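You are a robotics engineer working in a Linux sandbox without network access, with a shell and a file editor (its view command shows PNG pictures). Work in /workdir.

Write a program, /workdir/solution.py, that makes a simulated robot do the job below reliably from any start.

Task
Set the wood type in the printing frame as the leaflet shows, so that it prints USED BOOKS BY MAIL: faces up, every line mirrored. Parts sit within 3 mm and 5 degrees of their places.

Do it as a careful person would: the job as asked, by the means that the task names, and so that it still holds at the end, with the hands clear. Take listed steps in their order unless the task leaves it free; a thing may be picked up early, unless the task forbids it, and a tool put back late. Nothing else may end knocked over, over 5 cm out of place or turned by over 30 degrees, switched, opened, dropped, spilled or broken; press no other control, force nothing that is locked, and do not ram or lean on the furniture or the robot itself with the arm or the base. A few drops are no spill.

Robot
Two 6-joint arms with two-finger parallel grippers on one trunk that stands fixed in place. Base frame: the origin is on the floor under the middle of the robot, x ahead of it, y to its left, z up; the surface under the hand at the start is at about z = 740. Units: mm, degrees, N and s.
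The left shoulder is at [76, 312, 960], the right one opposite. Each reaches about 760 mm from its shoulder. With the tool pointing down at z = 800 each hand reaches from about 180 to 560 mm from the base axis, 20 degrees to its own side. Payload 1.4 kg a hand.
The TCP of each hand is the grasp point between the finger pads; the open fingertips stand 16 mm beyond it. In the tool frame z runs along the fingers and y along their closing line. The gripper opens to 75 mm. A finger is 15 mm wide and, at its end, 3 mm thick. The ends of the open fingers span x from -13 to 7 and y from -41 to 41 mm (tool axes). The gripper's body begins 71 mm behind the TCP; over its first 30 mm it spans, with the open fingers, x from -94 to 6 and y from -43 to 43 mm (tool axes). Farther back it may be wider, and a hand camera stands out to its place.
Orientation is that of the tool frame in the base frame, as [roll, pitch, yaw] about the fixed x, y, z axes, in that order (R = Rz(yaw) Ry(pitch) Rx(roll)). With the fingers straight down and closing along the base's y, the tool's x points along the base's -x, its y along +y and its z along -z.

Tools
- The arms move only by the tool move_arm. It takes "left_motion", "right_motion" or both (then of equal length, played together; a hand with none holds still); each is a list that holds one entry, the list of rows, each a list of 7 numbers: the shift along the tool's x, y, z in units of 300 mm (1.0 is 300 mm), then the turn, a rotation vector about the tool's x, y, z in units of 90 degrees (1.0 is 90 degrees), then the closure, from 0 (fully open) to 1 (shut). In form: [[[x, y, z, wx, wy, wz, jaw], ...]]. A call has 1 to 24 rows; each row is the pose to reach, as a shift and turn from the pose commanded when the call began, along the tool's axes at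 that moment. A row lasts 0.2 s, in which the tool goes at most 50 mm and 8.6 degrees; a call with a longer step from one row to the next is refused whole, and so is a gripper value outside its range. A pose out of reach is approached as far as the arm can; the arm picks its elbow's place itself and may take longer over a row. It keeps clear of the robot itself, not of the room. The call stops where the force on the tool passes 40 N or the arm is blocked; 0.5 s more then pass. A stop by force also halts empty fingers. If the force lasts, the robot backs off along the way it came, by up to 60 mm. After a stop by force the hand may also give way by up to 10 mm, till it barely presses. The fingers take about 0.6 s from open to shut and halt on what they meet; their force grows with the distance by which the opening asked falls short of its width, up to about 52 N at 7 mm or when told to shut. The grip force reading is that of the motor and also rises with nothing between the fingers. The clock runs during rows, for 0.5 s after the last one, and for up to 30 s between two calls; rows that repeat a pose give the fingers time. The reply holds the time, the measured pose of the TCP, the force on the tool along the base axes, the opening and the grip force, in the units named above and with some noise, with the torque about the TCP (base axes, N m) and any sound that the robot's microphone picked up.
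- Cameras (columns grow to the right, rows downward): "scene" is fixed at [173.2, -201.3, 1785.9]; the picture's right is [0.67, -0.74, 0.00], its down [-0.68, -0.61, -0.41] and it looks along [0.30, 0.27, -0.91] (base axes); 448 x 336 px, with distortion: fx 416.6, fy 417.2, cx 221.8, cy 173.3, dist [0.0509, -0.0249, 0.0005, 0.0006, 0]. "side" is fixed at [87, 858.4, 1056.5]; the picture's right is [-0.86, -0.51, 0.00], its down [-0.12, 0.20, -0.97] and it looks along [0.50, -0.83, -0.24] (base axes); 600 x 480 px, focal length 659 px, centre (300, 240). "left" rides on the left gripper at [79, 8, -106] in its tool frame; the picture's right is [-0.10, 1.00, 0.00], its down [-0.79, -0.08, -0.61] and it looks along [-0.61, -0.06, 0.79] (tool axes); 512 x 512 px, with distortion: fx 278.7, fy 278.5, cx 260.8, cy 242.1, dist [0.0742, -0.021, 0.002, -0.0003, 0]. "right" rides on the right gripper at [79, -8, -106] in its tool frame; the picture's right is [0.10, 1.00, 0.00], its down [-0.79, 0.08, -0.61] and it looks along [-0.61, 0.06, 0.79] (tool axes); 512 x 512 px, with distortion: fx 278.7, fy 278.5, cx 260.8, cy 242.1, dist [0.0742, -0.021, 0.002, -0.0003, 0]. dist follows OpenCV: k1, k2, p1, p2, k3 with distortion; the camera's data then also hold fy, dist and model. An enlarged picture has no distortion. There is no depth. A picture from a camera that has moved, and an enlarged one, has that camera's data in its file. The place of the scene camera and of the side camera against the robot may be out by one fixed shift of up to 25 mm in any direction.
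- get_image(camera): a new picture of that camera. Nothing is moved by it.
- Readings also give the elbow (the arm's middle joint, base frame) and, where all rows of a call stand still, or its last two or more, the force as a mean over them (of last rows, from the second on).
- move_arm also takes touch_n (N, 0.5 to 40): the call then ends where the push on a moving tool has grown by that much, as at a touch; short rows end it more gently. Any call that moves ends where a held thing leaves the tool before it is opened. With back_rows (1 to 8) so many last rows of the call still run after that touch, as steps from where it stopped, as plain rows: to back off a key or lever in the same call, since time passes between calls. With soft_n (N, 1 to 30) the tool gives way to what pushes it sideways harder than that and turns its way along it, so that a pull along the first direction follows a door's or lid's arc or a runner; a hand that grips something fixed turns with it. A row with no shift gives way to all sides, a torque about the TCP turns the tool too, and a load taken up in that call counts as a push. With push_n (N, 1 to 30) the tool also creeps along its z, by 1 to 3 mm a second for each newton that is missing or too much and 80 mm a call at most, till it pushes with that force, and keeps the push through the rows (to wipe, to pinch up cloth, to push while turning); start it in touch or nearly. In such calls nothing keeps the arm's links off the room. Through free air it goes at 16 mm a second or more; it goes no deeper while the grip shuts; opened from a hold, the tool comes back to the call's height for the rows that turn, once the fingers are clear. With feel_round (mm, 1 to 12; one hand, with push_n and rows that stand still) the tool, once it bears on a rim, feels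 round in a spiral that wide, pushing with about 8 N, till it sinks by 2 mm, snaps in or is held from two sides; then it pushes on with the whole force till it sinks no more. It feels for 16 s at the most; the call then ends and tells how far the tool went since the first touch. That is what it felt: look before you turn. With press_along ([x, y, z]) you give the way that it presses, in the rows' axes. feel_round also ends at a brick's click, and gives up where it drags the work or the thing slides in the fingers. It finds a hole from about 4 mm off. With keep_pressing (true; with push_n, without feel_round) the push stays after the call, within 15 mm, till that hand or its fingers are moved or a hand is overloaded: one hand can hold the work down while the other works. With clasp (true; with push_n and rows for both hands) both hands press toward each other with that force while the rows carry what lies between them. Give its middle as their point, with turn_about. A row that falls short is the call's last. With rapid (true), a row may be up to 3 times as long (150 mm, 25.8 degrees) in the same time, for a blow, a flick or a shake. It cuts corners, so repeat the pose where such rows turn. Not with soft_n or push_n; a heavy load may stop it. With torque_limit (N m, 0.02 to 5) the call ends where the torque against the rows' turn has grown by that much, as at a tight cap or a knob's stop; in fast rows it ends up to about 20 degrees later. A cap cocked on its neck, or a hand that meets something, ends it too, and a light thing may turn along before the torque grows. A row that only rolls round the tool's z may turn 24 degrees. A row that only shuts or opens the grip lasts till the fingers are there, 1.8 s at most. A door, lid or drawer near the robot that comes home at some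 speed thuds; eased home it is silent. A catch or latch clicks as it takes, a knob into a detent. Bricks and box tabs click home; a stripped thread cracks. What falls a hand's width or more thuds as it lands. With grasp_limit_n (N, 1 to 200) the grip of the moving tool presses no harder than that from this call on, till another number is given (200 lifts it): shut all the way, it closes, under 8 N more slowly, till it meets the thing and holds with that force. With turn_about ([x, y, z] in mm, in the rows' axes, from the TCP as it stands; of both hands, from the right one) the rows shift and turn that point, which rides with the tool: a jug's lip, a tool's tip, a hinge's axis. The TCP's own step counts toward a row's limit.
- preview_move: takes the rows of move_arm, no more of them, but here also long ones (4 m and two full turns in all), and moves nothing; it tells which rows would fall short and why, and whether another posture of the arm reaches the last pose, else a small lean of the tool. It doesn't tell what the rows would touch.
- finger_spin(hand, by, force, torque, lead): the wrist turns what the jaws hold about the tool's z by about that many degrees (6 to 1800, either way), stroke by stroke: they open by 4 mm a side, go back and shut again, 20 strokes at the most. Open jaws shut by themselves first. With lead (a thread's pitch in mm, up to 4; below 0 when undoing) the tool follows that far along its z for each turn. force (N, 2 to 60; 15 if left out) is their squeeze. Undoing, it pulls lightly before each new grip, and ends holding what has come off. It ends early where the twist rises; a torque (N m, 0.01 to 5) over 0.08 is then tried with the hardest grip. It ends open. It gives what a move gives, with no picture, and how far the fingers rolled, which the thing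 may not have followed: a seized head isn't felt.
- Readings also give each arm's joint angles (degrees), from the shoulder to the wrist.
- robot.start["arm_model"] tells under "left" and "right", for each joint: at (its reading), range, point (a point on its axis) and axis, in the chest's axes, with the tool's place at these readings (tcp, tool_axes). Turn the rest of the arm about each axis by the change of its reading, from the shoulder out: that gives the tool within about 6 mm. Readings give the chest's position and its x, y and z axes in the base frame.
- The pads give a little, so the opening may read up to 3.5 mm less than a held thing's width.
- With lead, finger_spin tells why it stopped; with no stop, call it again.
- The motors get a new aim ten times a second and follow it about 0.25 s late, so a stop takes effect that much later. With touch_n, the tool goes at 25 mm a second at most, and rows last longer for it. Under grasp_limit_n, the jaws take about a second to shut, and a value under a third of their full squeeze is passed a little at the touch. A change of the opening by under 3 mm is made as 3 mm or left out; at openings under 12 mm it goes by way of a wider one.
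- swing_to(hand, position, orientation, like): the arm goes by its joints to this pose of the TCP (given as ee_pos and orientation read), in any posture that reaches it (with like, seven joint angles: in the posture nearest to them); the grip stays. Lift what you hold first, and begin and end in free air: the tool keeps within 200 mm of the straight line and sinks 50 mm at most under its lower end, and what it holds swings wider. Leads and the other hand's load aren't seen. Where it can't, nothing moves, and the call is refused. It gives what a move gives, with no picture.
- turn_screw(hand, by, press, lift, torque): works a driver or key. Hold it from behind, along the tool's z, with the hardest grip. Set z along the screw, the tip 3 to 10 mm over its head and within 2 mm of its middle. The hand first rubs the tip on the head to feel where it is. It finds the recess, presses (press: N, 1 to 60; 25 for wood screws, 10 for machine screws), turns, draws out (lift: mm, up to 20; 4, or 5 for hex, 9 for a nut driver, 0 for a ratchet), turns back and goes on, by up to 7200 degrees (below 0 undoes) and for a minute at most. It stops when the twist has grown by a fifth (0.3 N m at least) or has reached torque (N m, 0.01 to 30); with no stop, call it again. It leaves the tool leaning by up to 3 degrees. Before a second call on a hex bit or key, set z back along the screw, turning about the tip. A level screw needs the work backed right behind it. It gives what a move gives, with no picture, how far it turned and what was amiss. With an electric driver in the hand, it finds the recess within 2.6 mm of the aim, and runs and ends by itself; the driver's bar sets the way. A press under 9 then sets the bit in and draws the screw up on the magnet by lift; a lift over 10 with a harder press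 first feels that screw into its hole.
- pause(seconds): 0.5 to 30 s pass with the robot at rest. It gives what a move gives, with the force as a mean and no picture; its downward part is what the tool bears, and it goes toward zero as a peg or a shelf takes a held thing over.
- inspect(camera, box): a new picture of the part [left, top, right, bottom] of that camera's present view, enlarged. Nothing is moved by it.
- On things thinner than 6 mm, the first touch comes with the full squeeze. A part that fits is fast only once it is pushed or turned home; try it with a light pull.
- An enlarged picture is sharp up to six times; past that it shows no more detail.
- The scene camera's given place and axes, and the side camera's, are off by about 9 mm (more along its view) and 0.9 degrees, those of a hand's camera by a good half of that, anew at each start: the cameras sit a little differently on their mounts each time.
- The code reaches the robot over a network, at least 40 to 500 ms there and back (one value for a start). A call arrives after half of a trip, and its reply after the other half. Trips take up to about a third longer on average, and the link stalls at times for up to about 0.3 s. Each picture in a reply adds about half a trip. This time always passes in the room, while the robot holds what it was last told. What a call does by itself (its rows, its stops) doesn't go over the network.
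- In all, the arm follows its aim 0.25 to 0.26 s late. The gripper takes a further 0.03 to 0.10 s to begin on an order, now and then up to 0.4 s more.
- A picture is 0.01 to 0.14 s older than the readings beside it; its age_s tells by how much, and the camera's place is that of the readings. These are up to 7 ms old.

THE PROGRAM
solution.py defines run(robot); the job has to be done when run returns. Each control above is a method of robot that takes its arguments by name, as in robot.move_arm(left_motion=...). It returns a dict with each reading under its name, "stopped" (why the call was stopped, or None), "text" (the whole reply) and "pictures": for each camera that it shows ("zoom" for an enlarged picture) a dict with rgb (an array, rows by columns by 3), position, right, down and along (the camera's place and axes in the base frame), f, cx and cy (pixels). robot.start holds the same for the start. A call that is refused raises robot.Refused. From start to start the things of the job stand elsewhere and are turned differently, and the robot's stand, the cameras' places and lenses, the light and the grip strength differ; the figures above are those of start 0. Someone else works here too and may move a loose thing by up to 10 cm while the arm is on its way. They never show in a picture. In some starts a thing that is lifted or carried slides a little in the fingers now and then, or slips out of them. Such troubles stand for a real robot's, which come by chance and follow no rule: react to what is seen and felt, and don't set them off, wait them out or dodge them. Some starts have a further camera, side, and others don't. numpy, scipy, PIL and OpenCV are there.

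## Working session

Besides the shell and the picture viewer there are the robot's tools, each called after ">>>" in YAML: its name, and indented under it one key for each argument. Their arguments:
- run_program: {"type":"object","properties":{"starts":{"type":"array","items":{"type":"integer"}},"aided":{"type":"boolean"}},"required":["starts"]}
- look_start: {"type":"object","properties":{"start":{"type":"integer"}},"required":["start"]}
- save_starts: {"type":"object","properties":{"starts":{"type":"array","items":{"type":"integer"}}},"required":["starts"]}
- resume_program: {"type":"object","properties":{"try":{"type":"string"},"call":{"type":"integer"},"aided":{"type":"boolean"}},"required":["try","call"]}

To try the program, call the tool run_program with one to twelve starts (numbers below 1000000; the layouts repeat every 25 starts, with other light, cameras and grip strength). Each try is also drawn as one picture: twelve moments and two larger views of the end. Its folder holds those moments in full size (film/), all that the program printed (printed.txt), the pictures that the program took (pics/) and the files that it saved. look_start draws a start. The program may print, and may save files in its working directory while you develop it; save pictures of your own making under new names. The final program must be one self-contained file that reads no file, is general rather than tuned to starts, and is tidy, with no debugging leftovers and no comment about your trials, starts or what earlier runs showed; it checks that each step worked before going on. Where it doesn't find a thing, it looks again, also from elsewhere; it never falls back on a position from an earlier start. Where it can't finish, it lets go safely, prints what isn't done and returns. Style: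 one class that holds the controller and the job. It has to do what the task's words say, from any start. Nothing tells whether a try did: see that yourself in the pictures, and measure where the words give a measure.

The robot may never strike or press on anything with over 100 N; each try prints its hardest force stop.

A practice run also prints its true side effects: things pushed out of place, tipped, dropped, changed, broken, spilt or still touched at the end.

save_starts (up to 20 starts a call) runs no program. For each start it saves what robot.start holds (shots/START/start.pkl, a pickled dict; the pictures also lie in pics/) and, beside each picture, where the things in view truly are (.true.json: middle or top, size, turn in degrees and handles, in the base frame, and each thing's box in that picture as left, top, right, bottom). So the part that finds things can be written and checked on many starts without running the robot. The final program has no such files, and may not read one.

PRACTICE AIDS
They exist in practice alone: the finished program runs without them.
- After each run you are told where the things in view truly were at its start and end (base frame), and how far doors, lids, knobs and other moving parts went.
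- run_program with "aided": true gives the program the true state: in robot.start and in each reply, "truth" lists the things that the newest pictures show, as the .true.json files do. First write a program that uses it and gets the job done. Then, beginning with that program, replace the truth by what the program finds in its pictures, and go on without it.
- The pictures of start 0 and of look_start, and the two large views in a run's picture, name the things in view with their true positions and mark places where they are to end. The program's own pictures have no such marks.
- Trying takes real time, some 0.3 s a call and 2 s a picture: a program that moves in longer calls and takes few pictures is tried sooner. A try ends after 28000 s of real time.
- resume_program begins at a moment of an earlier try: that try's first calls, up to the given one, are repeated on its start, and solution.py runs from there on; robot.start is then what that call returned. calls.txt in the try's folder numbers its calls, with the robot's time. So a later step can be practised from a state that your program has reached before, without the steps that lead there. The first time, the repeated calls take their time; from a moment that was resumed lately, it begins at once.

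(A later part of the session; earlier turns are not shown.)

```bash
cd /workdir; cat src/b_vision.py
```

```text
# ---------------------------------------------------------------- models of the things

def line_points(a, b, step, margin):
    length = norm(b - a)
    count = int(round((length - 2 * margin) / step))
    if count < 1:
        count, margin = 1, 0
    along = margin + (np.arange(count) + .5) / count * (length - 2 * margin)
    return np.hstack([a + np.outer(along / length, b - a), np.tile((b - a) / length, (count, 1))])


def make_shape(boxes, step, bevel, glyph=(), ink=INK):
    """Boxes (low corner, high corner, material) and a raised letter, with points along their edges."""
    low, high = (np.array([box[k] for box in boxes], float) for k in (0, 1))
    points = []
    for (lo, hi), axis, corner in product(zip(low, high), range(3), range(4)):
        a = np.where([(corner >> ((k - axis - 1) % 3)) & 1 for k in range(3)], hi - bevel, lo + bevel)
        b = a.copy()
        a[axis], b[axis] = lo[axis], hi[axis]
        points.append(line_points(a, b, min(step, (hi[axis] - lo[axis]) / 5), 1.2))
    face = None
    if glyph:
        face = np.zeros((501, 501), np.uint8)
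        cv2.fillPoly(face, [np.round((g * 10 + 250) * 16).astype(np.int32) for g in glyph], ink, shift=4)
        for outline, z in product(glyph, (BODY_H, TYPE_H)):
            points += [line_points(np.r_[a, z], np.r_[b, z], step, .3)
                       for a, b in zip(outline, np.roll(outline, -1, 0))]
    points = np.vstack(points)
    return NS(low=low, high=high, stuff=np.array([box[2] for box in boxes]), glyph=glyph, face=face, foot=0,
              corners=np.array(list(product(*zip(low.min(0), high.max(0))))),
              points=points[:, :3], tangents=points[:, 3:])


def frame_shape():
    x, y, inner = HALF_ROW + WALL, 91, 77
    boxes = [((-x, -y, 4), (x, y, FLOOR), STEEL),
             ((-x, -y, FLOOR), (-HALF_ROW, y, RIM), STEEL), ((HALF_ROW, -y, FLOOR), (x, y, RIM), STEEL)]
    for near, far, stuff in ((-y, -inner, STEEL), (-40.3, -24.3, BROWN), (24.3, 40.3, BROWN), (inner, y, RED)):
        boxes.append(((-HALF_ROW, near, FLOOR), (HALF_ROW, far, RIM), stuff))
    return make_shape(boxes, 4, .15)


def forme_shape(frame, slots):
    """The frame and the blocks that are set in it as one shape."""
    forme = NS(**vars(frame))
    forme.face, forme.foot = np.zeros((2001, 2001), np.uint8), FLOOR
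    for slot in slots:
        if slot.seat is not None:
            place = slot.seat[:3, 3]
            for name, moved in (("low", place), ("high", place), ("points", place), ("tangents", 0), ("stuff", 0)):
                setattr(forme, name, np.concatenate([getattr(forme, name), getattr(slot.shape, name) + moved]))
            if slot.shape.glyph:
                column, row = np.round(place[:2] * 10 + 750).astype(int)
                forme.face[row:row + 501, column:column + 501] |= slot.shape.face
    return forme


def block_shape(letter, width, depth):
    size = np.array([width - 4, depth - 5]) / 200
    glyph = [np.array([point.split(",") for point in outline.split()], float) * size
             for outline in GLYPHS.get(letter, "").split("/") if outline]
    box = ((-width / 2, -depth / 2, 0), (width / 2, depth / 2, BODY_H), WOOD)
    shape = make_shape([box], 2, .2, glyph, RED if letter == "*" else INK)
    shape.letter, shape.width, shape.depth = letter, width, depth
    shape.name = {"*": "star", " ": "blank"}.get(letter, ("large " if depth > 40 else "") + letter)
    return shape


def middle(block):
    return apply(block.T, [0, 0, BODY_H / 2])


def without(items, item):
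    """The list without the first occurrence of that very item."""
    k = next((k for k, other in enumerate(items) if other is item), len(items))
    return items[:k] + items[k + 1:]


def distinct(items):
    return list({id(item): item for item in items}.values())


def most_unlike(features, count):
    """The numbers of count rows that differ as much as can be, the first row among them."""
    chosen = [0]
    while len(chosen) < count:
        chosen.append(int(norm(features[:, None] - features[chosen], axis=2).min(1).argmax()))
    return chosen


def finger_points(opening, sign, grow=0.0):
    """The corners of one finger in the tool's axes."""
    section = [(6, 0, 16), (-7, 0, 16), (6, 4, 16), (-7, 4, 16), (6, 0, -60), (6, 28, -60), (-80, 0, -60), (-80, 28, -60)]
    return np.array([(x + grow * np.sign(x), sign * (opening / 2 + y + (grow if y else -grow)), z + grow)
                     for x, y, z in section])


def cast(bodies, eye, directions):
    """Distance, material and face of the first surface that each ray meets."""
    count = len(directions)
    best, stuff, face = np.full(count, np.inf), np.full(count, GROUND), np.zeros(count, int)
    for k, body in enumerate(bodies):
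        shape, R = body.shape, body.T[:3, :3]
        start, way = (eye - body.T[:3, 3]) @ R, directions @ R
        way = np.where(np.abs(way) < 1e-9, 1e-9, way)
        a, b = (shape.low - start) / way[:, None], (shape.high - start) / way[:, None]
        near = np.minimum(a, b)
        t = near.max(2)
        t[(t > np.maximum(a, b).min(2)) | (t < 0)] = np.inf
        rows, box = np.arange(count), t.argmin(1)
        hit = t[rows, box] < best
        best[hit], stuff[hit] = t[rows, box][hit], shape.stuff[box][hit]
        face[hit] = (near[rows, box].argmax(1) + 3 * box + 30 * k + 1)[hit]
        if shape.face is not None:
            half = len(shape.face) // 2
            t = (shape.foot + np.linspace(TYPE_H, BODY_H, 9) - start[2]) / way[:, 2:]
            cell = np.clip(np.round((start[:2] + t[..., None] * way[:, None, :2]) * 10 + half), 0, 2 * half).astype(int)
            ink = shape.face[cell[..., 1], cell[..., 0]]
            t = np.where((ink > 0) & (t > 0), t, np.inf).min(1)
            hit = t <= np.minimum(best + 1e-6, 1e9)
            best[hit], stuff[hit], face[hit] = t[hit], ink.max(1)[hit], -1
    return best, stuff, face


# ---------------------------------------------------------------- pictures

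def camera_pose(picture):
    axes = np.transpose([picture["right"], picture["down"], picture["along"]])
    return pose(Rotation.from_matrix(axes).as_matrix(), picture["position"])


def make_view(picture, T, gain):
    rgb = (np.asarray(picture["rgb"]) * gain).astype(np.float32)
    return NS(rgb=rgb, T=T, f=float(picture["f"]), c=np.array([picture["cx"], picture["cy"]]) - .5,
              free=np.ones(rgb.shape[:2], np.float32))


def project(view, points):
    C = apply(inv(view.T), points)
    return C[..., :2] / np.maximum(C[..., 2:], 1e-3) * view.f + view.c


def rays(view, uv):
    way = np.concatenate([(uv - view.c) / view.f, np.ones(uv.shape[:-1] + (1,))], -1) @ view.T[:3, :3].T
    return way / norm(way, axis=-1, keepdims=True)


def sample(image, uv):
    uv = uv.astype(np.float32)
    return cv2.remap(image, uv[..., 0], uv[..., 1], cv2.INTER_LINEAR, borderMode=cv2.BORDER_CONSTANT)


def blank_out(view, points):
    hull = cv2.convexHull(np.clip(project(view, points), -1e4, 1e4).astype(np.int32))
    cv2.fillConvexPoly(view.free, hull, 0)


def blank_block(view, block):
    corners = block.shape.corners
    blank_out(view, apply(block.T, corners + np.sign(corners - [0, 0, 1]) * [2, 2, 3]))


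def chroma(rgb):
    return np.log((rgb[..., ::2] + 4) / (rgb[..., 1:2] + 4))


def white_balance(rgb):
    """Gains that give the picture's bright parts the colour of the pale table."""
    pixels = np.asarray(rgb, np.float32).reshape(-1, 3)
    pixels = pixels[pixels.max(1) < 250]
    cast_off = np.median(chroma(pixels[pixels[:, 1] >= np.percentile(pixels[:, 1], 70)]), 0) - PALE
    return np.exp(-np.insert(np.clip(cast_off, -.25, .25), 1, 0))


def woodness(rgb):
    """1 on bare wood, 0 on ink, steel, trays and table."""
    red, blue = np.moveaxis(chroma(rgb), -1, 0)
    return np.clip(np.minimum.reduce([(-blue - .12) / .25, (red + .15) / .17, (.75 - red) / .2]), 0, 1)


def grid(centre, half, res):
    x, y = np.meshgrid(*[np.arange(-int(half / res), int(half / res) + 1) * res] * 2)
    return np.stack([x, y, 0 * x], -1) + centre


def rectify(view, centre, half, res):
    """The picture as a level map about centre, and where that map is valid."""
    uv = project(view, grid(centre, half, res))
    pixels = view.f * res / norm(centre - view.T[:3, 3])
    image = cv2.GaussianBlur(view.rgb, (0, 0), pixels / 2.5) if pixels > 1.3 else view.rgb
    return sample(image, uv), sample(view.free, uv) > .99


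# ---------------------------------------------------------------- fitting a model's edges

def visible_edges(view, body, others, held):
    """The model's edge points that show cleanly, with the materials on their two sides."""
    points, eye = body.shape.points, view.T[:3, 3]
    uv = project(view, apply(body.T, points))
    distance = norm(apply(body.T, points) - eye, axis=1)
    tangent = project(view, apply(body.T, points + .1 * body.shape.tangents)) - uv
    size = norm(tangent, axis=1)
    normal = tangent[:, ::-1] * [1, -1] / np.maximum(size, 1e-9)[:, None]
    keep = (uv > 4).all(1) & (uv < np.array(view.free.shape[::-1]) - 5).all(1) & (size > .025 * view.f / distance)
    if not held:
        keep &= sample(view.free, uv[None])[0] > .99
    i = np.flatnonzero(keep)
    near = .45 * view.f / distance[i]
    far = np.maximum(2.2, near * 1.5)
    probes = uv[i] + np.stack([-far, -near, 0 * near, near, far])[..., None] * normal[i]
    depth, stuff, face = (a.reshape(5, -1) for a in cast([body, *others], eye, rays(view, probes).reshape(-1, 3)))
    clean = (depth[2] > distance[i] - 1.3) & (stuff[0] == stuff[1]) & (stuff[3] == stuff[4]) & (face[1] != face[3])
    clean &= (stuff[1] != stuff[3]) | ((face[0] == face[1]) & (face[3] == face[4]))
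    before, after = stuff[1][clean], stuff[3][clean]
    return NS(points=points[i[clean]], normal=normal[i[clean]],
              change=CHROMA[after] - CHROMA[before], wood_side=1 * (after == WOOD) - (before == WOOD))


def find_edges(view, uv, edges, reach):
    """For each point, the way along its normal to the picture's best matching edge, and a weight."""
    step = max(.5, reach / 12)
    count = int(np.ceil(reach / step)) + 4
    ticks = np.arange(-count, count + 1) * step
    normal = edges.normal[:, None]
    line = uv[:, None] + ticks[:, None] * normal
    profile = np.mean([sample(view.rgb, line + k * step * normal[..., ::-1] * [1, -1]) for k in (-3, -1.5, 0, 1.5, 3)], 0)
    profile = cv2.blur(profile, (3, 1))
    slope = norm(profile[:, 5:-3] - profile[:, 3:-5], axis=2) / 2
    power = (edges.change ** 2).sum(1)
    plain = (power < .12) & (edges.wood_side == 0)
    seen = chroma(profile[:, 8:]) - chroma(profile[:, :-8])
    match = (seen * edges.change[:, None]).sum(2) / np.maximum(power, 1e-3)[:, None] * 1.6
    wood, light, side = woodness(profile), np.log(profile[..., 1] + 4), edges.wood_side[:, None]
    brighter = (light[:, 8:] - light[:, :-8]) * side / .6
    match = np.maximum.reduce([np.clip(match, 0, 1) ** 2, np.clip((wood[:, 8:] - wood[:, :-8]) * side * 1.3, 0, 1) ** 2,
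                               np.clip(brighter, 0, 1) ** 2 * np.where(side > 0, wood[:, 8:], wood[:, :-8])])
    match[plain] = 1
    ticks = ticks[4:-4]
    score = np.sqrt(slope / (profile[:, 4:-4].mean(2) + 25)) * match * np.exp(-.5 * (ticks / reach) ** 2)
    score[:, 1:-1] *= (slope[:, 1:-1] >= slope[:, 2:]) & (slope[:, 1:-1] >= slope[:, :-2])
    rows, peak = np.arange(len(uv)), score[:, 1:-1].argmax(1) + 1
    before, top, after = (slope[rows, peak + k] for k in (-1, 0, 1))
    way = ticks[peak] + step * np.clip(.5 * (before - after) / np.minimum(before - 2 * top + after, -1e-6), -1, 1)
    weight = np.clip(score[rows, peak] / .25, 0, 1) ** 2 * np.where(plain, .25 if reach < 4 else .02, 1)
    return way, weight, plain


def fit(view, shape, T, sigma, reach, others=(), held=False):
    """Move a model from T till its edges lie on the picture's.

    sigma tells how far T may be off (mm, degrees), reach how far (mm) edges are sought. The score is the
    share of the coloured edges that were found where the model has them.
    """
    prior = np.diag(1 / np.square(sigma, dtype=float))
    body = NS(shape=shape, T=T.copy(), score=0., info=prior)
    scale = view.f / norm(T[:3, 3] - view.T[:3, 3])
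    reach = max(2., reach * scale)
    for window in [*np.geomspace(reach, 2, 2 + int(2 * np.log2(reach / 2))), 2]:
        edges = visible_edges(view, body, others, held)
        if len(edges.points) < 10:
            return body
        normal = edges.normal
        uv = project(view, apply(body.T, edges.points))
        way, weight, plain = find_edges(view, uv, edges, window)
        goal = (uv * normal).sum(1) + way
        for spread in window / np.arange(1, 5):
            C = apply(inv(view.T) @ body.T, edges.points)
            miss = goal - (project(view, apply(body.T, edges.points)) * normal).sum(1)
            pull = np.c_[normal, -(normal * C[:, :2]).sum(1) / C[:, 2]] * (view.f / C[:, 2:])
            pull = pull @ view.T[:3, :3].T @ body.T[:3, :3]
            J = np.c_[pull, np.radians(np.cross(edges.points, pull))]
            w = weight / (1 + (miss / spread) ** 2) ** 2 / (2 * spread) ** 2
            body.info = J.T @ (J * w[:, None]) + prior
            body.T = nudge(body.T, np.linalg.solve(body.info, J.T @ (w * miss) - prior @ offset(T, body.T)))
    found = (np.abs(miss) < max(1, .35 * scale)) * np.minimum(1, 2 * weight)
    body.score = found[~plain].sum() / max(8, (~plain).sum())
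    return body


def best_fit(view, shape, guesses, sigma, others=(), held=False):
    """Fit from one (pose, reach) guess after another till one fits well. Later ones have to be clearly better."""
    best = None
    for T, reach in guesses:
        found = fit(view, shape, T, sigma, reach, others, held)
        if best is None or found.score > best.score + .05:
            best = found
        if best.score > .85:
            break
    return best


def fit_views(views, shape, T):
    """Fit a block to several pictures at once. Its score falls where they place it differently."""
    for reach in (5, 3, 2):
        fits = [fit(view, shape, T, [2 * reach] * 6, reach, view.bodies) for view in views]
        weights = [inv(4 * inv(found.info) + 2 * np.eye(6)) * (found.score + .1) for found in fits]
        T = nudge(T, np.linalg.solve(sum(weights), sum(w @ offset(T, found.T) for w, found in zip(weights, fits))))
    doubts = [offset(T, found.T) @ w @ offset(T, found.T) for w, found in zip(weights, fits)]
    return NS(shape=shape, T=T, score=np.mean([found.score / (1 + doubt / 40) for found, doubt in zip(fits, doubts)]))


def face_match(view, block, others):
    """How well the wood and the ink on a block's face show where they should, from 0 to 1."""
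    low, high = block.shape.low[0] + .8, block.shape.high[0] - .8
    x, y = np.meshgrid(np.linspace(low[0], high[0], 24), np.linspace(low[1], high[1], 24))
    points = apply(block.T, np.c_[x.ravel(), y.ravel(), np.full(x.size, BODY_H)])
    uv = project(view, points)
    depth, stuff, _ = cast([block, *others], view.T[:3, 3], rays(view, uv))
    shown = (sample(view.free, uv[None])[0] > .99) & (depth > norm(points - view.T[:3, 3], axis=1) - 6)
    wood = woodness(sample(view.rgb, uv[None])[0])
    shares = [share[shown & part] for share, part in ((wood, stuff == WOOD), (1 - wood, stuff != WOOD))]
    return min([share.mean() for share in shares if len(share) > 40], default=0)


# ---------------------------------------------------------------- finding things

ANY_WAY = [about("z", yaw) @ about("x", tilt) @ about("z", spin) for tilt in range(0, 181, 18) for yaw in range(0, 360, 12)
           for spin in np.linspace(0, 360, max(1, 4 * round(5 * np.sin(np.radians(tilt)))), endpoint=False)]


def match_frame(view, centre, half, yaws):
    """The likeliest poses of the frame about centre, by its red rail and brown reglets."""
    res = 2.5
    image, valid = rectify(view, centre + [0, 0, RIM - 2], half + 140, res)
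    redness = np.where(valid, np.clip(chroma(image)[..., 0], -.15, .7) * (1 - woodness(image)), 0).astype(np.float32)
    found = []
    for yaw in yaws:
        u, v, _ = np.moveaxis(grid(0, 141, res) @ about("z", yaw), -1, 0)
        inside = (np.abs(u) < HALF_ROW + WALL) & (np.abs(v) < 97)
        template = (np.abs(u) < HALF_ROW) * (.7 * (np.abs(v - 84) < 7) + .33 * (np.abs(np.abs(v) - 32.3) < 8))
        template = (template - template[inside].mean()) * inside
        scores = cv2.matchTemplate(redness, template.astype(np.float32), cv2.TM_CCORR)
        for row, column in np.argwhere(scores >= cv2.dilate(scores, np.ones((17, 17)))):
            place = centre + np.r_[(np.array([column, row]) - len(scores) // 2) * res, 0]
            found.append((scores[row, column], pose(about("z", yaw), place)))
    unlike = []
    for _, T in sorted(found, key=lambda item: -item[0])[:60]:
        if all(norm(offset(T, other) * [.5, 1, 1, 2, 2, 2]) > 25 for other in unlike):
            unlike.append(T)
    return unlike


def silhouettes(view, level, res, size, blocks):
    """Each block's outline and its bare wood, on level maps that reach size cells about level."""
    eye, side = view.T[:3, 3], 2 * size + 1

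    def on_map(T, points):
        way = apply(T, points) - eye
        spot = (eye + way * ((level[2] - eye[2]) / way[:, 2:]) - level)[:, :2] / res + size
        return np.round((spot * 2 + .5) * 16).astype(np.int32)

    outlines, woods = [], []
    for block in blocks:
        canvas = np.zeros((2 * side, 2 * side), np.uint8)
        cv2.fillConvexPoly(canvas, cv2.convexHull(on_map(block.T, block.shape.corners)), 255, shift=4)
        outlines.append(cv2.resize(canvas, (side, side), interpolation=cv2.INTER_AREA))
        if block.shape.glyph and block.T[:3, 2] @ (eye - block.T[:3, 3]) > BODY_H * 2:
            for z in (BODY_H + 1, TYPE_H):
                letter = [on_map(block.T, np.c_[g, np.full(len(g), z)]) for g in block.shape.glyph]
                cv2.fillPoly(canvas, letter, 0, shift=4)
        woods.append(cv2.resize(canvas, (side, side), interpolation=cv2.INTER_AREA))
    return outlines, woods


def as_rows(images):
    return np.array(images, np.float32).reshape(len(images), -1)


def windows(image, size):
    """Each square of an image that reaches size cells about its middle, as a row."""
    side = 2 * size + 1
    return np.lib.stride_tricks.sliding_window_view(image.astype(np.float32), (side, side)).reshape(-1, side * side)


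def ranked(blocks, scores, res):
    """The blocks, each shifted to its best window, the best first."""
    side = round(scores.shape[1] ** .5)
    for k in np.argsort(-scores.max(1)):
        row, column = np.array(divmod(scores[k].argmax(), side)) - side // 2
        yield NS(shape=blocks[k].shape, score=scores[k].max(), T=shift(column * res, row * res, 0) @ blocks[k].T)


def match_blocks(view, centre, half, options):
    """Rank (shape, orientation) options for a block that rests near centre by the pattern of its wood."""
    res, size, level = 1.25, 34, centre + [0, 0, BODY_H]
    image, valid = rectify(view, level, half + (size + .5) * res, res)
    patches = windows(np.where(valid, woodness(image), .15), size)
    blocks = [NS(shape=shape, T=pose(R, centre - R @ [0, 0, BODY_H / 2])) for shape, R in options]
    for block in blocks:
        block.T[2, 3] += centre[2] - apply(block.T, block.shape.corners)[:, 2].min()
    outlines, woods = silhouettes(view, level, res, size, blocks)
    masks = as_rows([cv2.dilate(outline, np.ones((7, 7))) > 127 for outline in outlines])
    templates = as_rows([cv2.blur(wood, (3, 3)) for wood in woods])
    areas = masks.sum(1, keepdims=True)
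    templates = (templates - (templates * masks).sum(1, keepdims=True) / areas) * masks
    spread = masks @ (patches ** 2).T - (masks @ patches.T) ** 2 / areas
    scores = templates @ patches.T / norm(templates, axis=1, keepdims=True) / np.sqrt(np.maximum(spread, .02 * areas))
    return list(ranked(blocks, scores, res))


def recognise(view, centre, half, options, others):
    """The block that best explains the picture near centre, or None."""
    tried = []
    guesses = match_blocks(view, centre, half, options)
    for guess in guesses:
        if len(tried) == 4 or guess.score < max(.4, guesses[0].score - .12):
            break
        if any(b.shape is guess.shape and norm(offset(b.T, guess.T)[3:]) < 25 for b in tried):
            continue
        block = fit(view, guess.shape, guess.T, [8, 8, 5, 2, 2, 10], 3, others)
        block.rank = block.score + guess.score
        tried.append(block)
    best = max(tried, key=lambda b: b.rank, default=None)
    return best if best and best.score > .6 else None


def wood_maps(view, centre, half, res, bodies):
    """Level maps about centre: wood (1) or none (-1) in the picture, and where the bodies would show wood."""
    image, valid = rectify(view, centre, half, res)
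    way = grid(centre, half, res).reshape(-1, 3) - view.T[:3, 3]
    stuff = cast(bodies, view.T[:3, 3], way / norm(way, axis=1, keepdims=True))[1]
    return (2 * woodness(image) - 1) * valid, (stuff == WOOD).reshape(valid.shape).astype(np.float32)


def leaning_guesses(views, centre, half, shape):
    """Poses of a block that lies any way up near centre, ranked by how much of the unknown wood they explain."""
    res, size, rises = 2.5, 16, range(-16, 25, 8)
    blocks = [NS(shape=shape, T=pose(R, centre - R @ [0, 0, BODY_H / 2])) for R in ANY_WAY]
    scores = 0
    for view in views:
        maps = [wood_maps(view, centre + [0, 0, rise], half + (size + .5) * res, res, view.bodies) for rise in rises]
        drawn = np.hstack([as_rows(images) for images in silhouettes(view, centre, res, size, blocks)])
        scores += np.vstack([drawn @ np.hstack([windows(-seen * expected, size), windows(seen, size)]).T
                             for seen, expected in maps])
    return ranked([NS(shape=shape, T=shift(0, 0, rise) @ block.T) for rise in rises for block in blocks], scores, res)


def recognise_leaning(views, centre, half, shapes):
    """The block, lying any way up near centre, that best explains what the views' known bodies do not. Or None."""
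    maps = [wood_maps(view, centre, half + 40, 1, view.bodies) for view in views]
    found = []
    for shape in shapes:
        tried = []
        for guess in islice(leaning_guesses(views, centre, half, shape), 400):
            if len(tried) < 10 and all(norm(offset(other, guess.T)[3:]) > 25 for other in tried):
                tried.append(guess.T)
                block = fit_views(views, shape, guess.T)
                gains = np.array([(wood_maps(view, centre, half + 40, 1, [*view.bodies, block])[1] - expected) * seen
                                  for view, (seen, expected) in zip(views, maps)]) / len(views)
                block.gain = gains.sum()
                if block.score > .4 and block.gain > max(120, .4 * np.abs(gains).sum()):
                    found.append(block)
    most = max((block.gain for block in found), default=0)
    return max(found, key=lambda block: block.score + block.gain / most, default=None)


def odd_points(view, frame):
    """The three places on the frame where the picture differs most from the model."""
    level = frame.T[:3, 3] + [0, 0, RIM + 8]
    seen, expected = wood_maps(view, level, 140, 1.5, [frame])
    odd = cv2.erode(np.clip(seen * (1 - 2 * expected), 0, 1).astype(np.float32), np.ones((2, 2)))
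    odd = cv2.GaussianBlur(odd, (0, 0), 8)
    peaks = odd >= cv2.dilate(odd, np.ones((35, 35)))
    return list(grid(level, 140, 1.5)[peaks][np.argsort(-odd[peaks])[:3]])


def in_full_view(view, block):
    """Whether a block shows whole, and from high enough up for its letter to be read."""
    way = view.T[:3, 3] - middle(block)
    shown = sample(view.free, project(view, apply(block.T, block.shape.points))[None])
    return way[2] > .6 * norm(way) and shown.mean() > .85


def wood_patches(view, centre, half):
    """The middles of the patches of wood in a picture that are about the size of a block."""
    res = 1.5
    image, valid = rectify(view, centre + [0, 0, BODY_H - 4], half, res)
    mask = cv2.morphologyEx(((woodness(image) > .6) & valid).astype(np.uint8), cv2.MORPH_CLOSE, np.ones((5, 5)))
    _, _, stats, _ = cv2.connectedComponentsWithStats(mask)
    middles = []
    for x, y, w, h, area in stats[1:]:
        if area * res ** 2 > 80 and 12 < max(w, h) * res < 150:
            columns, rows = (int(np.ceil(extent * res / 75)) for extent in (w, h))
            for i, j in product(range(columns), range(rows)):
                cell = np.array([x + w * (i + .5) / columns, y + h * (j + .5) / rows]) - len(mask) / 2
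                middles.append(centre + np.r_[cell * res, 0])
    return middles


def fingertips(view, guesses):
    """The pixels of the two dark fingertips against a bright ground, or None."""
    grey = cv2.GaussianBlur(view.rgb.mean(2), (0, 0), .8)
    scale = view.f / 150
    tips = []
    for u, v in guesses:
        left, right = (int(np.clip(u + k * 11 * scale, 0, grey.shape[1])) for k in (-1, 1))
        top, bottom = (int(np.clip(v + k * scale, 0, grey.shape[0])) for k in (-14, 18))
        patch = grey[top:bottom, left:right]
        dark, bright = np.percentile(patch[-3:], 5), np.median(patch[:10])
        _, labels = cv2.connectedComponents((patch < (dark + bright) / 2).astype(np.uint8))
        finger = labels == labels[-1, patch[-1].argmin()]
        row = np.flatnonzero(finger.any(1))[0]
        if bright < 1.7 * dark or row < 3 or row > len(patch) - 8:
            return None
        tips.append([left + np.argwhere(finger[row:row + int(.6 * scale) + 1])[:, 1].mean(), top + row - .5])
    return np.array(tips)
```

```bash
cd /workdir; cat src/c_job.py
```

```text
# ---------------------------------------------------------------- the controller and the job

WORK_X, WORK_Y = 372.0, 60.0        # how far ahead, and at most aside, the frame's slots are all in reach
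TRANSIT, ARCH = 46.0, 25.0          # height over the table at which things are carried, and how much more at speed
HOVER = 31.0                        # height over a grip from which the hand looks at it
BITE = 11.0                         # how far the fingertips reach down a block that is to be set
GRIP_N, PRESS_N = 20, 11
MISHAPS, PATIENCE = 30, 8           # how many mishaps are borne in all, and over one block
CLUTTER_Y = 430.0                   # how far aside the hands may come down for a close look
HOOK_TILT = 9.0


class Typesetter:
    """Looks with the cameras, moves the arms and sets the type. A failed step raises RuntimeError."""

    def __init__(self, robot):
        self.robot = robot
        start = robot.start
        chest = pose(Rotation.from_matrix(np.transpose(start["chest axes"])).as_matrix(), start["chest position"])
        self.lenses = {name: start["pictures"][name] for name in ("scene", "left", "right")}
        self.gains = {"scene": white_balance(self.lenses["scene"]["rgb"]), "left": np.ones(3), "right": np.ones(3)}
        self.arms = {name: NS(name=name, side=side, chain=make_chain(start["arm_model"][name], chest), flaws=np.zeros(12),
                              mount=np.zeros(6), lead=np.zeros(6), jaw=0., tips=[], block=None, hold=None, width=0.,
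                              parked=False, adrift=False)
                     for name, side in (("left", 1), ("right", -1))}
        self.take_readings(start)
        for arm in self.arms.values():
            arm.command = arm.read
            arm.eye = inv(arm.read) @ camera_pose(self.lenses[arm.name])
        self.table = TABLE
        self.scene_fix = np.eye(4)
        self.bare_frame = frame_shape()
        self.frame = NS(shape=self.bare_frame, T=None, drift=np.eye(4))
        self.sightings, self.frame_places, self.returns = [], [], 5
        self.shapes, self.slots = {}, []
        for y, depth, letters, widths in LINES:
            row = []
            for k, (letter, width) in enumerate(zip(letters, widths)):
                shape = self.shapes.setdefault((letter, depth), block_shape(letter, width, depth))
                row.append(NS(shape=shape, x=sum(widths[:k]) + width / 2 - HALF_ROW, y=y, row=row, index=k,
                              seat=None, tried=False, proud=False, presses=0))
            self.slots += row
        self.unchecked, self.shaken = list(self.slots), False
        self.loose, self.homes, self.spots = [], [], []
        self.bad_spots, self.bad_grips = [], Counter()

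    # ------------------------------------------------------------ moving

    def take_readings(self, reply):
        for name, arm in self.arms.items():
            arm.read = pose(Rotation.from_euler("xyz", reply[name + "_orientation"], degrees=True).as_matrix(),
                            reply[name + "_ee_pos"])
            arm.q = np.radians(reply[name + "_joint angles"])[JOINTS]
            arm.opening, arm.force = reply[name + "_width"], np.array(reply[name + "_wrist_force"])

    def hand(self, arm):
        return true_pose(arm.chain, arm.flaws, arm.q, arm.read)

    def read_joints(self, arm, T):
        q = inverse(arm.chain, shift(*-arm.flaws[9:]) @ T)
        return q - joint_error(arm.chain, arm.flaws, q)

    def command_for(self, arm, T):
        """The pose to command so that the hand truly comes to T, or as near as a bent elbow allows."""
        inward = np.r_[(arm.chain.points[0] - T[:3, 3])[:2], 0]
        for _ in range(40):
            if inverse(arm.chain, T)[2] > ELBOW_LEAST:
                break
            T = shift(*inward / norm(inward)) @ T
        q = self.read_joints(arm, T)
        T = inv(true_pose(arm.chain, arm.flaws, q, np.eye(4))) @ T
        return pose(rotation(np.radians(arm.lead[3:])) @ T[:3, :3], T[:3, 3] + arm.lead[:3])

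    def strain(self, arm, *poses):
        """How near the poses bring the arm to the ends of its joints; infinite if one is out of reach."""
        worst = 0
        for T in poses:
            body = apply(T, HAND)
            if (body[:, 2] < np.where(body[:, 0] < BEAM_FRONT, BEAM_TOP, self.table + 36)).any():
                return np.inf
            q = np.array([inverse(arm.chain, T), self.read_joints(arm, T)])
            room = np.degrees(np.minimum(q - arm.chain.limits[:, 0], arm.chain.limits[:, 1] - q)).min(0) - JOINT_MARGIN
            if room.min() < 0:
                return np.inf
            worst = max(worst, np.clip(1 - room / [10, 10, 15, 10, 10, 12], 0, 1).sum())
        return worst

    def reaches(self, arm, *poses):
        return self.strain(arm, *poses) < np.inf

    def drive(self, arm, poses, step=35, free=True, **options):
        """Lead the hand through true poses. In free air, learn by how much the arm trails its command."""
        commands = [arm.command]
        for T in poses:
            last = commands[-1]
            d = offset(last, self.command_for(arm, T))
            count = int(max(norm(d[:3]) / step, norm(d[3:]) / min(8, step / 2))) + 1
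            commands += [nudge(last, d * (k + 1) / count) for k in range(count)]
        commands = commands[1:] + commands[-1:] * (3 if step > 20 else 1)
        for first in range(0, len(commands), 22):
            batch = commands[first:first + 22]
            rows = [[*(offset(arm.command, T) / [300, 300, 300, 90, 90, 90]).tolist(), arm.jaw] for T in batch]
            reply = self.robot.move_arm(**{arm.name + "_motion": [rows]}, **options)
            self.take_readings(reply)
            arm.command, arm.parked = batch[-1], False
            arm.adrift |= "short by" in reply["text"]
            if reply["stopped"]:
                arm.command = arm.read
                raise RuntimeError(f"the {arm.name} arm stopped: {reply['stopped']}")
        if free:
            if arm.adrift or norm(self.trail(arm)[:3]) > 20 + 4 * norm(arm.force):
                arm.command, arm.adrift = arm.read, False       # the robot has cut the command short
            arm.lead = self.trail(arm)

    def trail(self, arm):
        return np.r_[arm.command[:3, 3] - arm.read[:3, 3], turn_of(arm.command @ inv(arm.read))]

    def move(self, arm, poses, tolerance, step=35):
        """Drive through free air, then correct till the hand is within tolerance (mm) of the last pose."""
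        for _ in range(4):
            self.drive(arm, poses, step)
            miss = offset(poses[-1], self.hand(arm))
            if max(norm(miss[:3]), 2 * norm(miss[3:])) < tolerance:
                return
            if norm(arm.lead[:3]) > 35:
                break
            poses = poses[-1:]
        if norm(miss[:3]) > tolerance + 4:
            arm.lead = np.zeros(6)
            self.drive(arm, [self.hand(arm)])
            raise RuntimeError(f"the {arm.name} hand is held up")

    def lifted(self, arm, T, extra=0.0):
        """T, raised where needed so that the hand and its load pass over the type and the robot's beam."""
        points = np.vstack([finger_points(75, sign) for sign in (-1, 1)])
        if arm.block:
            points = np.vstack([points, apply(arm.hold, arm.block.shape.corners)])
        body = apply(T, HAND)
        rises = [0, self.table + TRANSIT + extra - apply(T, points)[:, 2].min(), *(BEAM_TOP - body[body[:, 0] < BEAM_FRONT, 2])]
        return shift(0, 0, max(rises)) @ T

    def travel(self, arm, goal, tolerance=4):
        """Go up, across by the joints and down to goal, with the other arm out of the way."""
        self.park(but=arm)
        self.fly(arm, goal, tolerance)

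    def fly(self, arm, goal, tolerance):
        """Go to goal in an arch: the faster the arm moves, the lower it may sag."""
        ends = [self.lifted(arm, T) for T in (self.hand(arm), goal)]
        q0, q1 = (inverse(arm.chain, T) for T in ends)
        d = offset(*ends)
        count = int(max(norm(d[:3]) / 25, norm(d[3:]) / 5, np.degrees(abs(q1 - q0).max()) / 4.7)) + 1
        between = [self.lifted(arm, forward(arm.chain, q0 + (q1 - q0) * np.sin(phase / 2) ** 2)[0],
                               min(ARCH, 3 * count) * np.sin(phase)) for phase in np.pi * np.arange(1, count) / count]
        self.move(arm, [ends[0], *between, ends[1], goal], tolerance, 45)

    def park(self, but=None):
        for arm in self.arms.values():
            if arm is not but and not arm.parked:
                self.fly(arm, pose(downward(0), [260, 400 * arm.side, self.table + 170]), 15)
                arm.parked = True

    def grip(self, arm, opening, force=200):
        arm.jaw = 1 - min(opening, 75) / 75
        self.take_readings(self.robot.move_arm(**{arm.name + "_motion": [[[0, 0, 0, 0, 0, 0, arm.jaw]]]}, grasp_limit_n=force))

    # ------------------------------------------------------------ looking

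    def camera(self, name, picture=None):
        """The true pose of a camera, now or when it took the picture."""
        if name == "scene":
            return self.scene_fix @ camera_pose(picture or self.lenses[name])
        arm = self.arms[name]
        read = camera_pose(picture) if picture else arm.read @ arm.eye
        return nudge(true_pose(arm.chain, arm.flaws, arm.q, read), arm.mount)

    def look(self, name, centre, radius):
        """An enlarged picture of the ball about centre, with the camera's own hand blanked out."""
        lens = self.lenses[name]
        size = np.array(np.shape(lens["rgb"])[1::-1])
        x, y, z = apply(inv(self.camera(name)), centre)
        ring = np.array([[x, y]]) + radius * norm([x, y, z]) / max(z, 1) * np.array([[-1, 0], [1, 0], [0, -1], [0, 1]])
        ring = np.clip(ring / max(z, 1), -1, 1)
        ring *= 1 + lens["dist"][0] * (ring ** 2).sum(1, keepdims=True)
        ring = ring * lens["f"] + [lens["cx"], lens["cy"]]
        extent = np.clip(np.ptp(ring, axis=0), size / 6, size)
        low = np.clip((ring.min(0) + ring.max(0) - extent) / 2, 0, size - extent)
        picture = self.robot.inspect(camera=name, box=np.r_[low, low + extent].astype(int).tolist())["pictures"]["zoom"]
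        view = make_view(picture, self.camera(name, picture), self.gains[name])
        view.read = camera_pose(picture)
        if name in self.arms:
            arm = self.arms[name]
            for sign in (-1, 1):
                blank_out(view, apply(self.hand(arm), finger_points(arm.opening, sign, 1.5)))
            blank_out(view, apply(self.hand(arm), list(product((10, -94), (-90, 90), (-66, -80)))))
        return view

    def viewpoints(self, arm, target, distances, slants=(12,)):
        """Poses from which the hand's camera sees target, by slant off the fingers' way. The most upright come first."""
        heading = np.degrees(np.arctan2(*(target - arm.chain.points[0])[1::-1]))
        found = []
        for lean, sway, yaw, distance, slant in product((0, 12, 24, 34), (0, -16, 16), (-20, 20, -60, 60, -100, 100),
                                                        distances, slants):
            R = about("z", heading) @ about("y", -lean) @ about("x", sway) @ downward(yaw)
            T = pose(R, target - R @ (about("y", -slant) @ [0, 0, distance] + arm.eye[:3, 3]))
            if T[2, 3] > self.table + 100 and self.strain(arm, T) < .6:
                found.append(T)
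        return found

    def face(self, arm, target, distances):
        """Bring the hand's camera to look at target. False if it cannot be reached."""
        options = self.viewpoints(arm, target, distances)
        if options:
            self.travel(arm, options[0], 10)
        return bool(options)

    def nearest_arms(self, point):
        """The arms: first one that is at work, or else the one on the side of point."""
        return sorted(self.arms.values(), key=lambda arm: (arm.parked, -arm.side * point[1]))

    def on_table(self, T):
        """T made level and put on the table."""
        return pose(about("z", yaw_of(T)), [T[0, 3], T[1, 3], self.table])

    def spot_frame(self, view, centre, half, yaws):
        """The frame as the picture shows it within half of centre, or None."""
        def settle(T, reaches):
            for reach in reaches:
                found = fit(view, self.frame.shape, T, [20, 20, 15, 3, 3, 8], reach)
                T = found.T
            return found

        for T in match_frame(view, centre, half, yaws)[:5]:
            found = settle(T, (10, 3))
            if found.score > .5:
                along = [settle(found.T @ shift(slip, 0, 0), (5, 2)) for slip in (-14, 14)]
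                found = max([found, *along], key=lambda body: body.score)
            if found.score > .65:
                return found
        return None

    def see_frame(self, name, radius, half, turns=(0,)):
        """Look for the frame within half of where it is thought to stand, turned by any of turns."""
        centre = self.frame.T[:3, 3]
        return self.spot_frame(self.look(name, centre, radius), centre, half, yaw_of(self.frame.T) + np.array(turns))

    def note_frame(self, T):
        """Note where the frame was seen. The calibrated place is kept while the frame has not moved."""
        T = self.on_table(T)
        kept = [place for place in self.frame_places[-1:] if (np.abs(offset(place, T)) < [4, 4, 1, 1, 1, 1]).all()]
        self.frame.T = kept[0] if kept else T

    def find_frame(self):
        """Search the table for the frame, from above and then with the hands."""
        self.park()
        middle = np.array([430, 0, self.table])
        for name in ("scene", *self.arms):
            if name in self.arms:
                self.face(self.arms[name], middle, (380, 320))
            found = self.spot_frame(self.look(name, middle, 300), middle, 240, range(0, 360, 6))
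            if found:
                closer = self.spot_frame(self.look(name, found.T[:3, 3], 150), found.T[:3, 3], 15, [yaw_of(found.T)])
                return self.note_frame((closer or found).T)
        raise RuntimeError("the printing frame is not to be seen")

    # ------------------------------------------------------------ calibrating

    def see_fingertips(self, arm):
        """Picture the fingertips over bare table: they tell where the camera sits on the hand."""
        for x, y in ((280, 350), (240, 420), (230, 300)):
            self.travel(arm, pose(downward(0), [x, y * arm.side, self.table + 130]), 10)
            arm.tips = []
            for opening in (24, 60):
                self.grip(arm, opening)
                view = self.look(arm.name, apply(self.hand(arm), [5, 0, 15]), 52)
                view.T = arm.eye
                points = np.array([[5.5, sign * (arm.opening / 2 + 1.7), 15.5] for sign in (-1, 1)])
                pixels = fingertips(view, project(view, points))
                if pixels is not None:
                    arm.tips.append(NS(f=view.f, c=view.c, points=points, pixels=pixels))
            solved = least_squares(lambda mount: self.mount_misses(arm, mount), np.zeros(6))
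            if len(arm.tips) == 2 and solved.cost < 25:
                arm.mount = solved.x
                self.gains[arm.name] = white_balance(view.rgb)
                return
        arm.tips = []
        raise RuntimeError(f"the {arm.name} fingertips are not to be seen")

    def mount_misses(self, arm, mount):
        T = nudge(arm.eye, mount)
        return np.concatenate([mount / [6, 6, 8, .6, .6, .6]] + [
            ((project(NS(T=T, f=tip.f, c=tip.c), tip.points) - tip.pixels) / tip.f * 700).ravel() for tip in arm.tips])

    def calibrate(self):
        """Fit the arms' flaws, the cameras' mounts and the frame's places to all sightings of the frame.

        Sightings that disagree with the rest are dropped.
        """
        arms = list(self.arms.values())

        def unpack(x):
            return ({arm.name: np.split(x[18 * k:18 * k + 18], [12]) for k, arm in enumerate(arms)},
                    [pose(about("z", yaw), [px, py, x[36]]) for px, py, yaw in x[37:].reshape(-1, 3)])

        def misses(x):
            values, places = unpack(x)
            out = [[(x[36] - TABLE) / 1], (x - guess)[37:] / 50]
            for arm in arms:
                flaws, mount = values[arm.name]
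                ahead = pose(downward(0), [350, 290 * arm.side, 840])
                out += [flaws[:9] / [1, 1.5, 1.5, 3, 3, 3, 4, 4, 4], self.mount_misses(arm, mount),
                        (true_pose(arm.chain, flaws, inverse(arm.chain, ahead), ahead) - ahead)[:3, 3] / 4]
            for seen in self.sightings:
                flaws, mount = values[seen.name]
                camera = nudge(true_pose(self.arms[seen.name].chain, flaws, seen.q, seen.read), mount)
                out.append(seen.weight @ offset(places[seen.place], camera @ seen.frame))
            return np.concatenate(out)

        guess = x = np.concatenate([np.r_[arm.flaws, arm.mount] for arm in arms] + [[self.table]]
                                   + [[T[0, 3], T[1, 3], yaw_of(T)] for T in self.frame_places])
        while self.sightings:
            solved = least_squares(misses, x, max_nfev=4)
            x, errors = solved.x, norm(solved.fun[-6 * len(self.sightings):].reshape(-1, 6), axis=1)
            if errors.max() < 5:
                break
            del self.sightings[errors.argmax()]
        values, self.frame_places = unpack(x)
        for arm in arms:
            arm.flaws, arm.mount = values[arm.name]
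        self.table, self.frame.T = x[36], self.frame_places[-1]

    def sight_frame(self, arm):
        view = self.look(arm.name, self.frame.T[:3, 3], 175)
        found = self.spot_frame(view, self.frame.T[:3, 3], 70, yaw_of(self.frame.T) + np.arange(-16, 17, 4))
        if found:
            spread = 4 * inv(found.info) + np.diag(np.square([1, 1, .7, .2, .2, .25]))
            self.sightings.append(NS(name=arm.name, q=arm.q, read=view.read, frame=inv(view.T) @ found.T,
                                     weight=np.linalg.cholesky(inv(spread)).T, place=len(self.frame_places) - 1))
        return found

    def study_frame(self, count):
        """Look at the frame from count postures of each arm, as unlike as can be, and calibrate."""
        place = len(self.frame_places)
        self.frame_places.append(self.frame.T)
        for arm in self.arms.values():
            options = self.viewpoints(arm, self.frame.T[:3, 3], (270, 330))
            if not options:
                continue
            joints = np.array([inverse(arm.chain, T) for T in options]) * [1, 1, 1, 1, 1.5, .4]
            for k in sorted(most_unlike(joints, count), key=lambda k: joints[k, 5]):
                self.travel(arm, options[k], 20)
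                self.sight_frame(arm)
        self.calibrate()
        agreed = [seen.name for seen in self.sightings if seen.place == place]
        if any(agreed.count(name) < count - 1 for name in self.arms):
            self.sightings = [seen for seen in self.sightings if seen.place != place]
            del self.frame_places[place]
            raise RuntimeError("the views of the frame do not agree")
        self.align_scene()

    def align_scene(self):
        """Tie the scene camera to the arms by the frame that both see."""
        self.park()
        found = self.see_frame("scene", 190, 70)
        if found:
            self.scene_fix = self.frame.T @ inv(pose(about("z", yaw_of(found.T)), found.T[:3, 3])) @ self.scene_fix

    # ------------------------------------------------------------ bringing the frame within reach

    def clash(self, T, opening, bodies):
        """How many of a set of points on the fingers come within a millimetre of the table or the bodies."""
        sections = ((16, -7, 3.5), (11, -12, 5), (5, -18, 7), (-5, -28, 10), (-20, -43, 15))
        points = apply(T, [(x, sign * (opening / 2 + y), z) for z, back, thick in sections
                           for x in np.linspace(back, 6, 6) for y in (0, thick) for sign in (-1, 1)])
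        count = (points[:, 2] < self.table + 1).sum()
        for body in bodies:
            if norm(body.T[:2, 3] - T[:2, 3]) < 180:
                inside = apply(inv(body.T), points)[:, None]
                top = body.shape.high + [1, 1, 0] + np.outer(body.shape.stuff == WOOD, [0, 0, TYPE_H - BODY_H])
                count += ((inside > body.shape.low - 1) & (inside < top)).all(2).any(1).sum()
        return count

    def way_to_work(self):
        x, y = self.frame.T[:2, 3]
        return np.array([WORK_X - x, np.clip(y, -WORK_Y, WORK_Y) - y, 0])

    def way_home(self):
        return np.r_[(self.frame_places[0] - self.frame.T)[:2, 3], 0]

    def frame_grip(self, route):
        """The grip on a wall, or on a block set in the frame, that best draws the frame along route."""
        F = self.frame.T
        way = F[:3, :3].T @ route / norm(route)
        handles = [(x, y, yaw, WALL) for x in np.linspace(-66, 66, 7) for y in (-84, 84) for yaw in (0, 180)]
        handles += [(x, y, yaw, WALL) for x in (-90, 90) for y in (-58, -8, 0, 8, 58) for yaw in (-90, 90)]
        handles += [(*slot.seat[:2, 3], yaw, slot.shape.depth) for slot in self.slots for yaw in (0, 180)
                    if slot.seat is not None and slot.shape.width > 20]
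        options = []
        for (x, y, yaw, width), tilt, share in product(handles, (0, -14, 14, -28, 28), (1, .85, .6)):
            height, slack, penalty = (FLOOR + 2, 9, 0) if width == WALL else (RIM + 1.2, 4.5, 40)
            cost = abs(x * way[1] - y * way[0]) + abs(tilt) + penalty + 40 * (x * way[0] + y * way[1] < 0)
            options.append(NS(cost=cost + 500 * (1 - share), width=width, opening=width + 2 * slack, route=share * route,
                              T=F @ pinch_pose(downward(yaw, tilt), [x, y], height)))
        for grip, arm in product(sorted(options, key=lambda option: option.cost), self.arms.values()):
            if (self.reaches(arm, *(shift(*step) @ grip.T for step in [(0, 0, 0), (0, 0, 40), grip.route]))
                    and not self.clash(grip.T, grip.opening, self.obstacles())):
                return arm, grip
        raise RuntimeError("the frame cannot be gripped")

    def drag(self, arm, goal, width):
        """Drag the frame in short steps without pressing it down. A block is lifted no more than just off its floor."""
        for _ in range(50):
            here = self.hand(arm)[:3, 3]
            left = (goal[:3, 3] - here)[:2]
            if norm(left) < 4 or norm(arm.force) > 28 or abs(arm.opening - width) > 6 or arm.adrift:
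                return
            if width == WALL:
                lift = .7 * (arm.force[2] + 4)
            else:
                lift = .7 * arm.force[2] if arm.force[2] > 2 else goal[2, 3] + 1 - here[2]
            ahead = np.r_[left * min(1, 14 / norm(left)), np.clip(lift, -3, 7)]
            self.drive(arm, [pose(goal[:3, :3], here + ahead)], 10, free=False)
            arm.lead = self.trail(arm)

    def draw_frame(self, route):
        """Draw the frame over the table along route, and see where it has got to."""
        arm, grip = self.frame_grip(route)
        self.grip(arm, grip.opening)
        self.travel(arm, shift(0, 0, 40) @ grip.T)
        found = self.see_frame(arm.name, 170, 10)
        if not found or norm(found.T[:3, 3] - self.frame.T[:3, 3]) > 12:
            return self.find_frame()
        T = shift(*(found.T - self.frame.T)[:3, 3]) @ grip.T
        self.move(arm, [shift(0, 0, 20) @ T], 1.5)
        self.lower(arm, T)
        self.grip(arm, 0)
        lead, held = arm.lead, inv(self.hand(arm)) @ self.frame.T
        try:
            self.drag(arm, shift(*grip.route) @ pose(T[:3, :3], self.hand(arm)[:3, 3]), grip.width)
        finally:
            arm.lead = lead
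            self.drive(arm, [self.hand(arm)], 12, free=False)
            self.grip(arm, grip.opening)
        self.frame.T = self.on_table(self.hand(arm) @ held)
        self.drive(arm, [shift(0, 0, 40) @ self.hand(arm)], 15)
        self.face(arm, self.frame.T[:3, 3], (300, 250))
        found = self.see_frame(arm.name, 260, 130, range(0, 360, 6))
        if found:
            self.note_frame(found.T)
        else:
            self.find_frame()

    def fetch_frame(self):
        for _ in range(5):
            if norm(self.way_to_work()) < 18:
                return
            self.draw_frame(self.way_to_work())
        raise RuntimeError("the frame does not come within reach")
```

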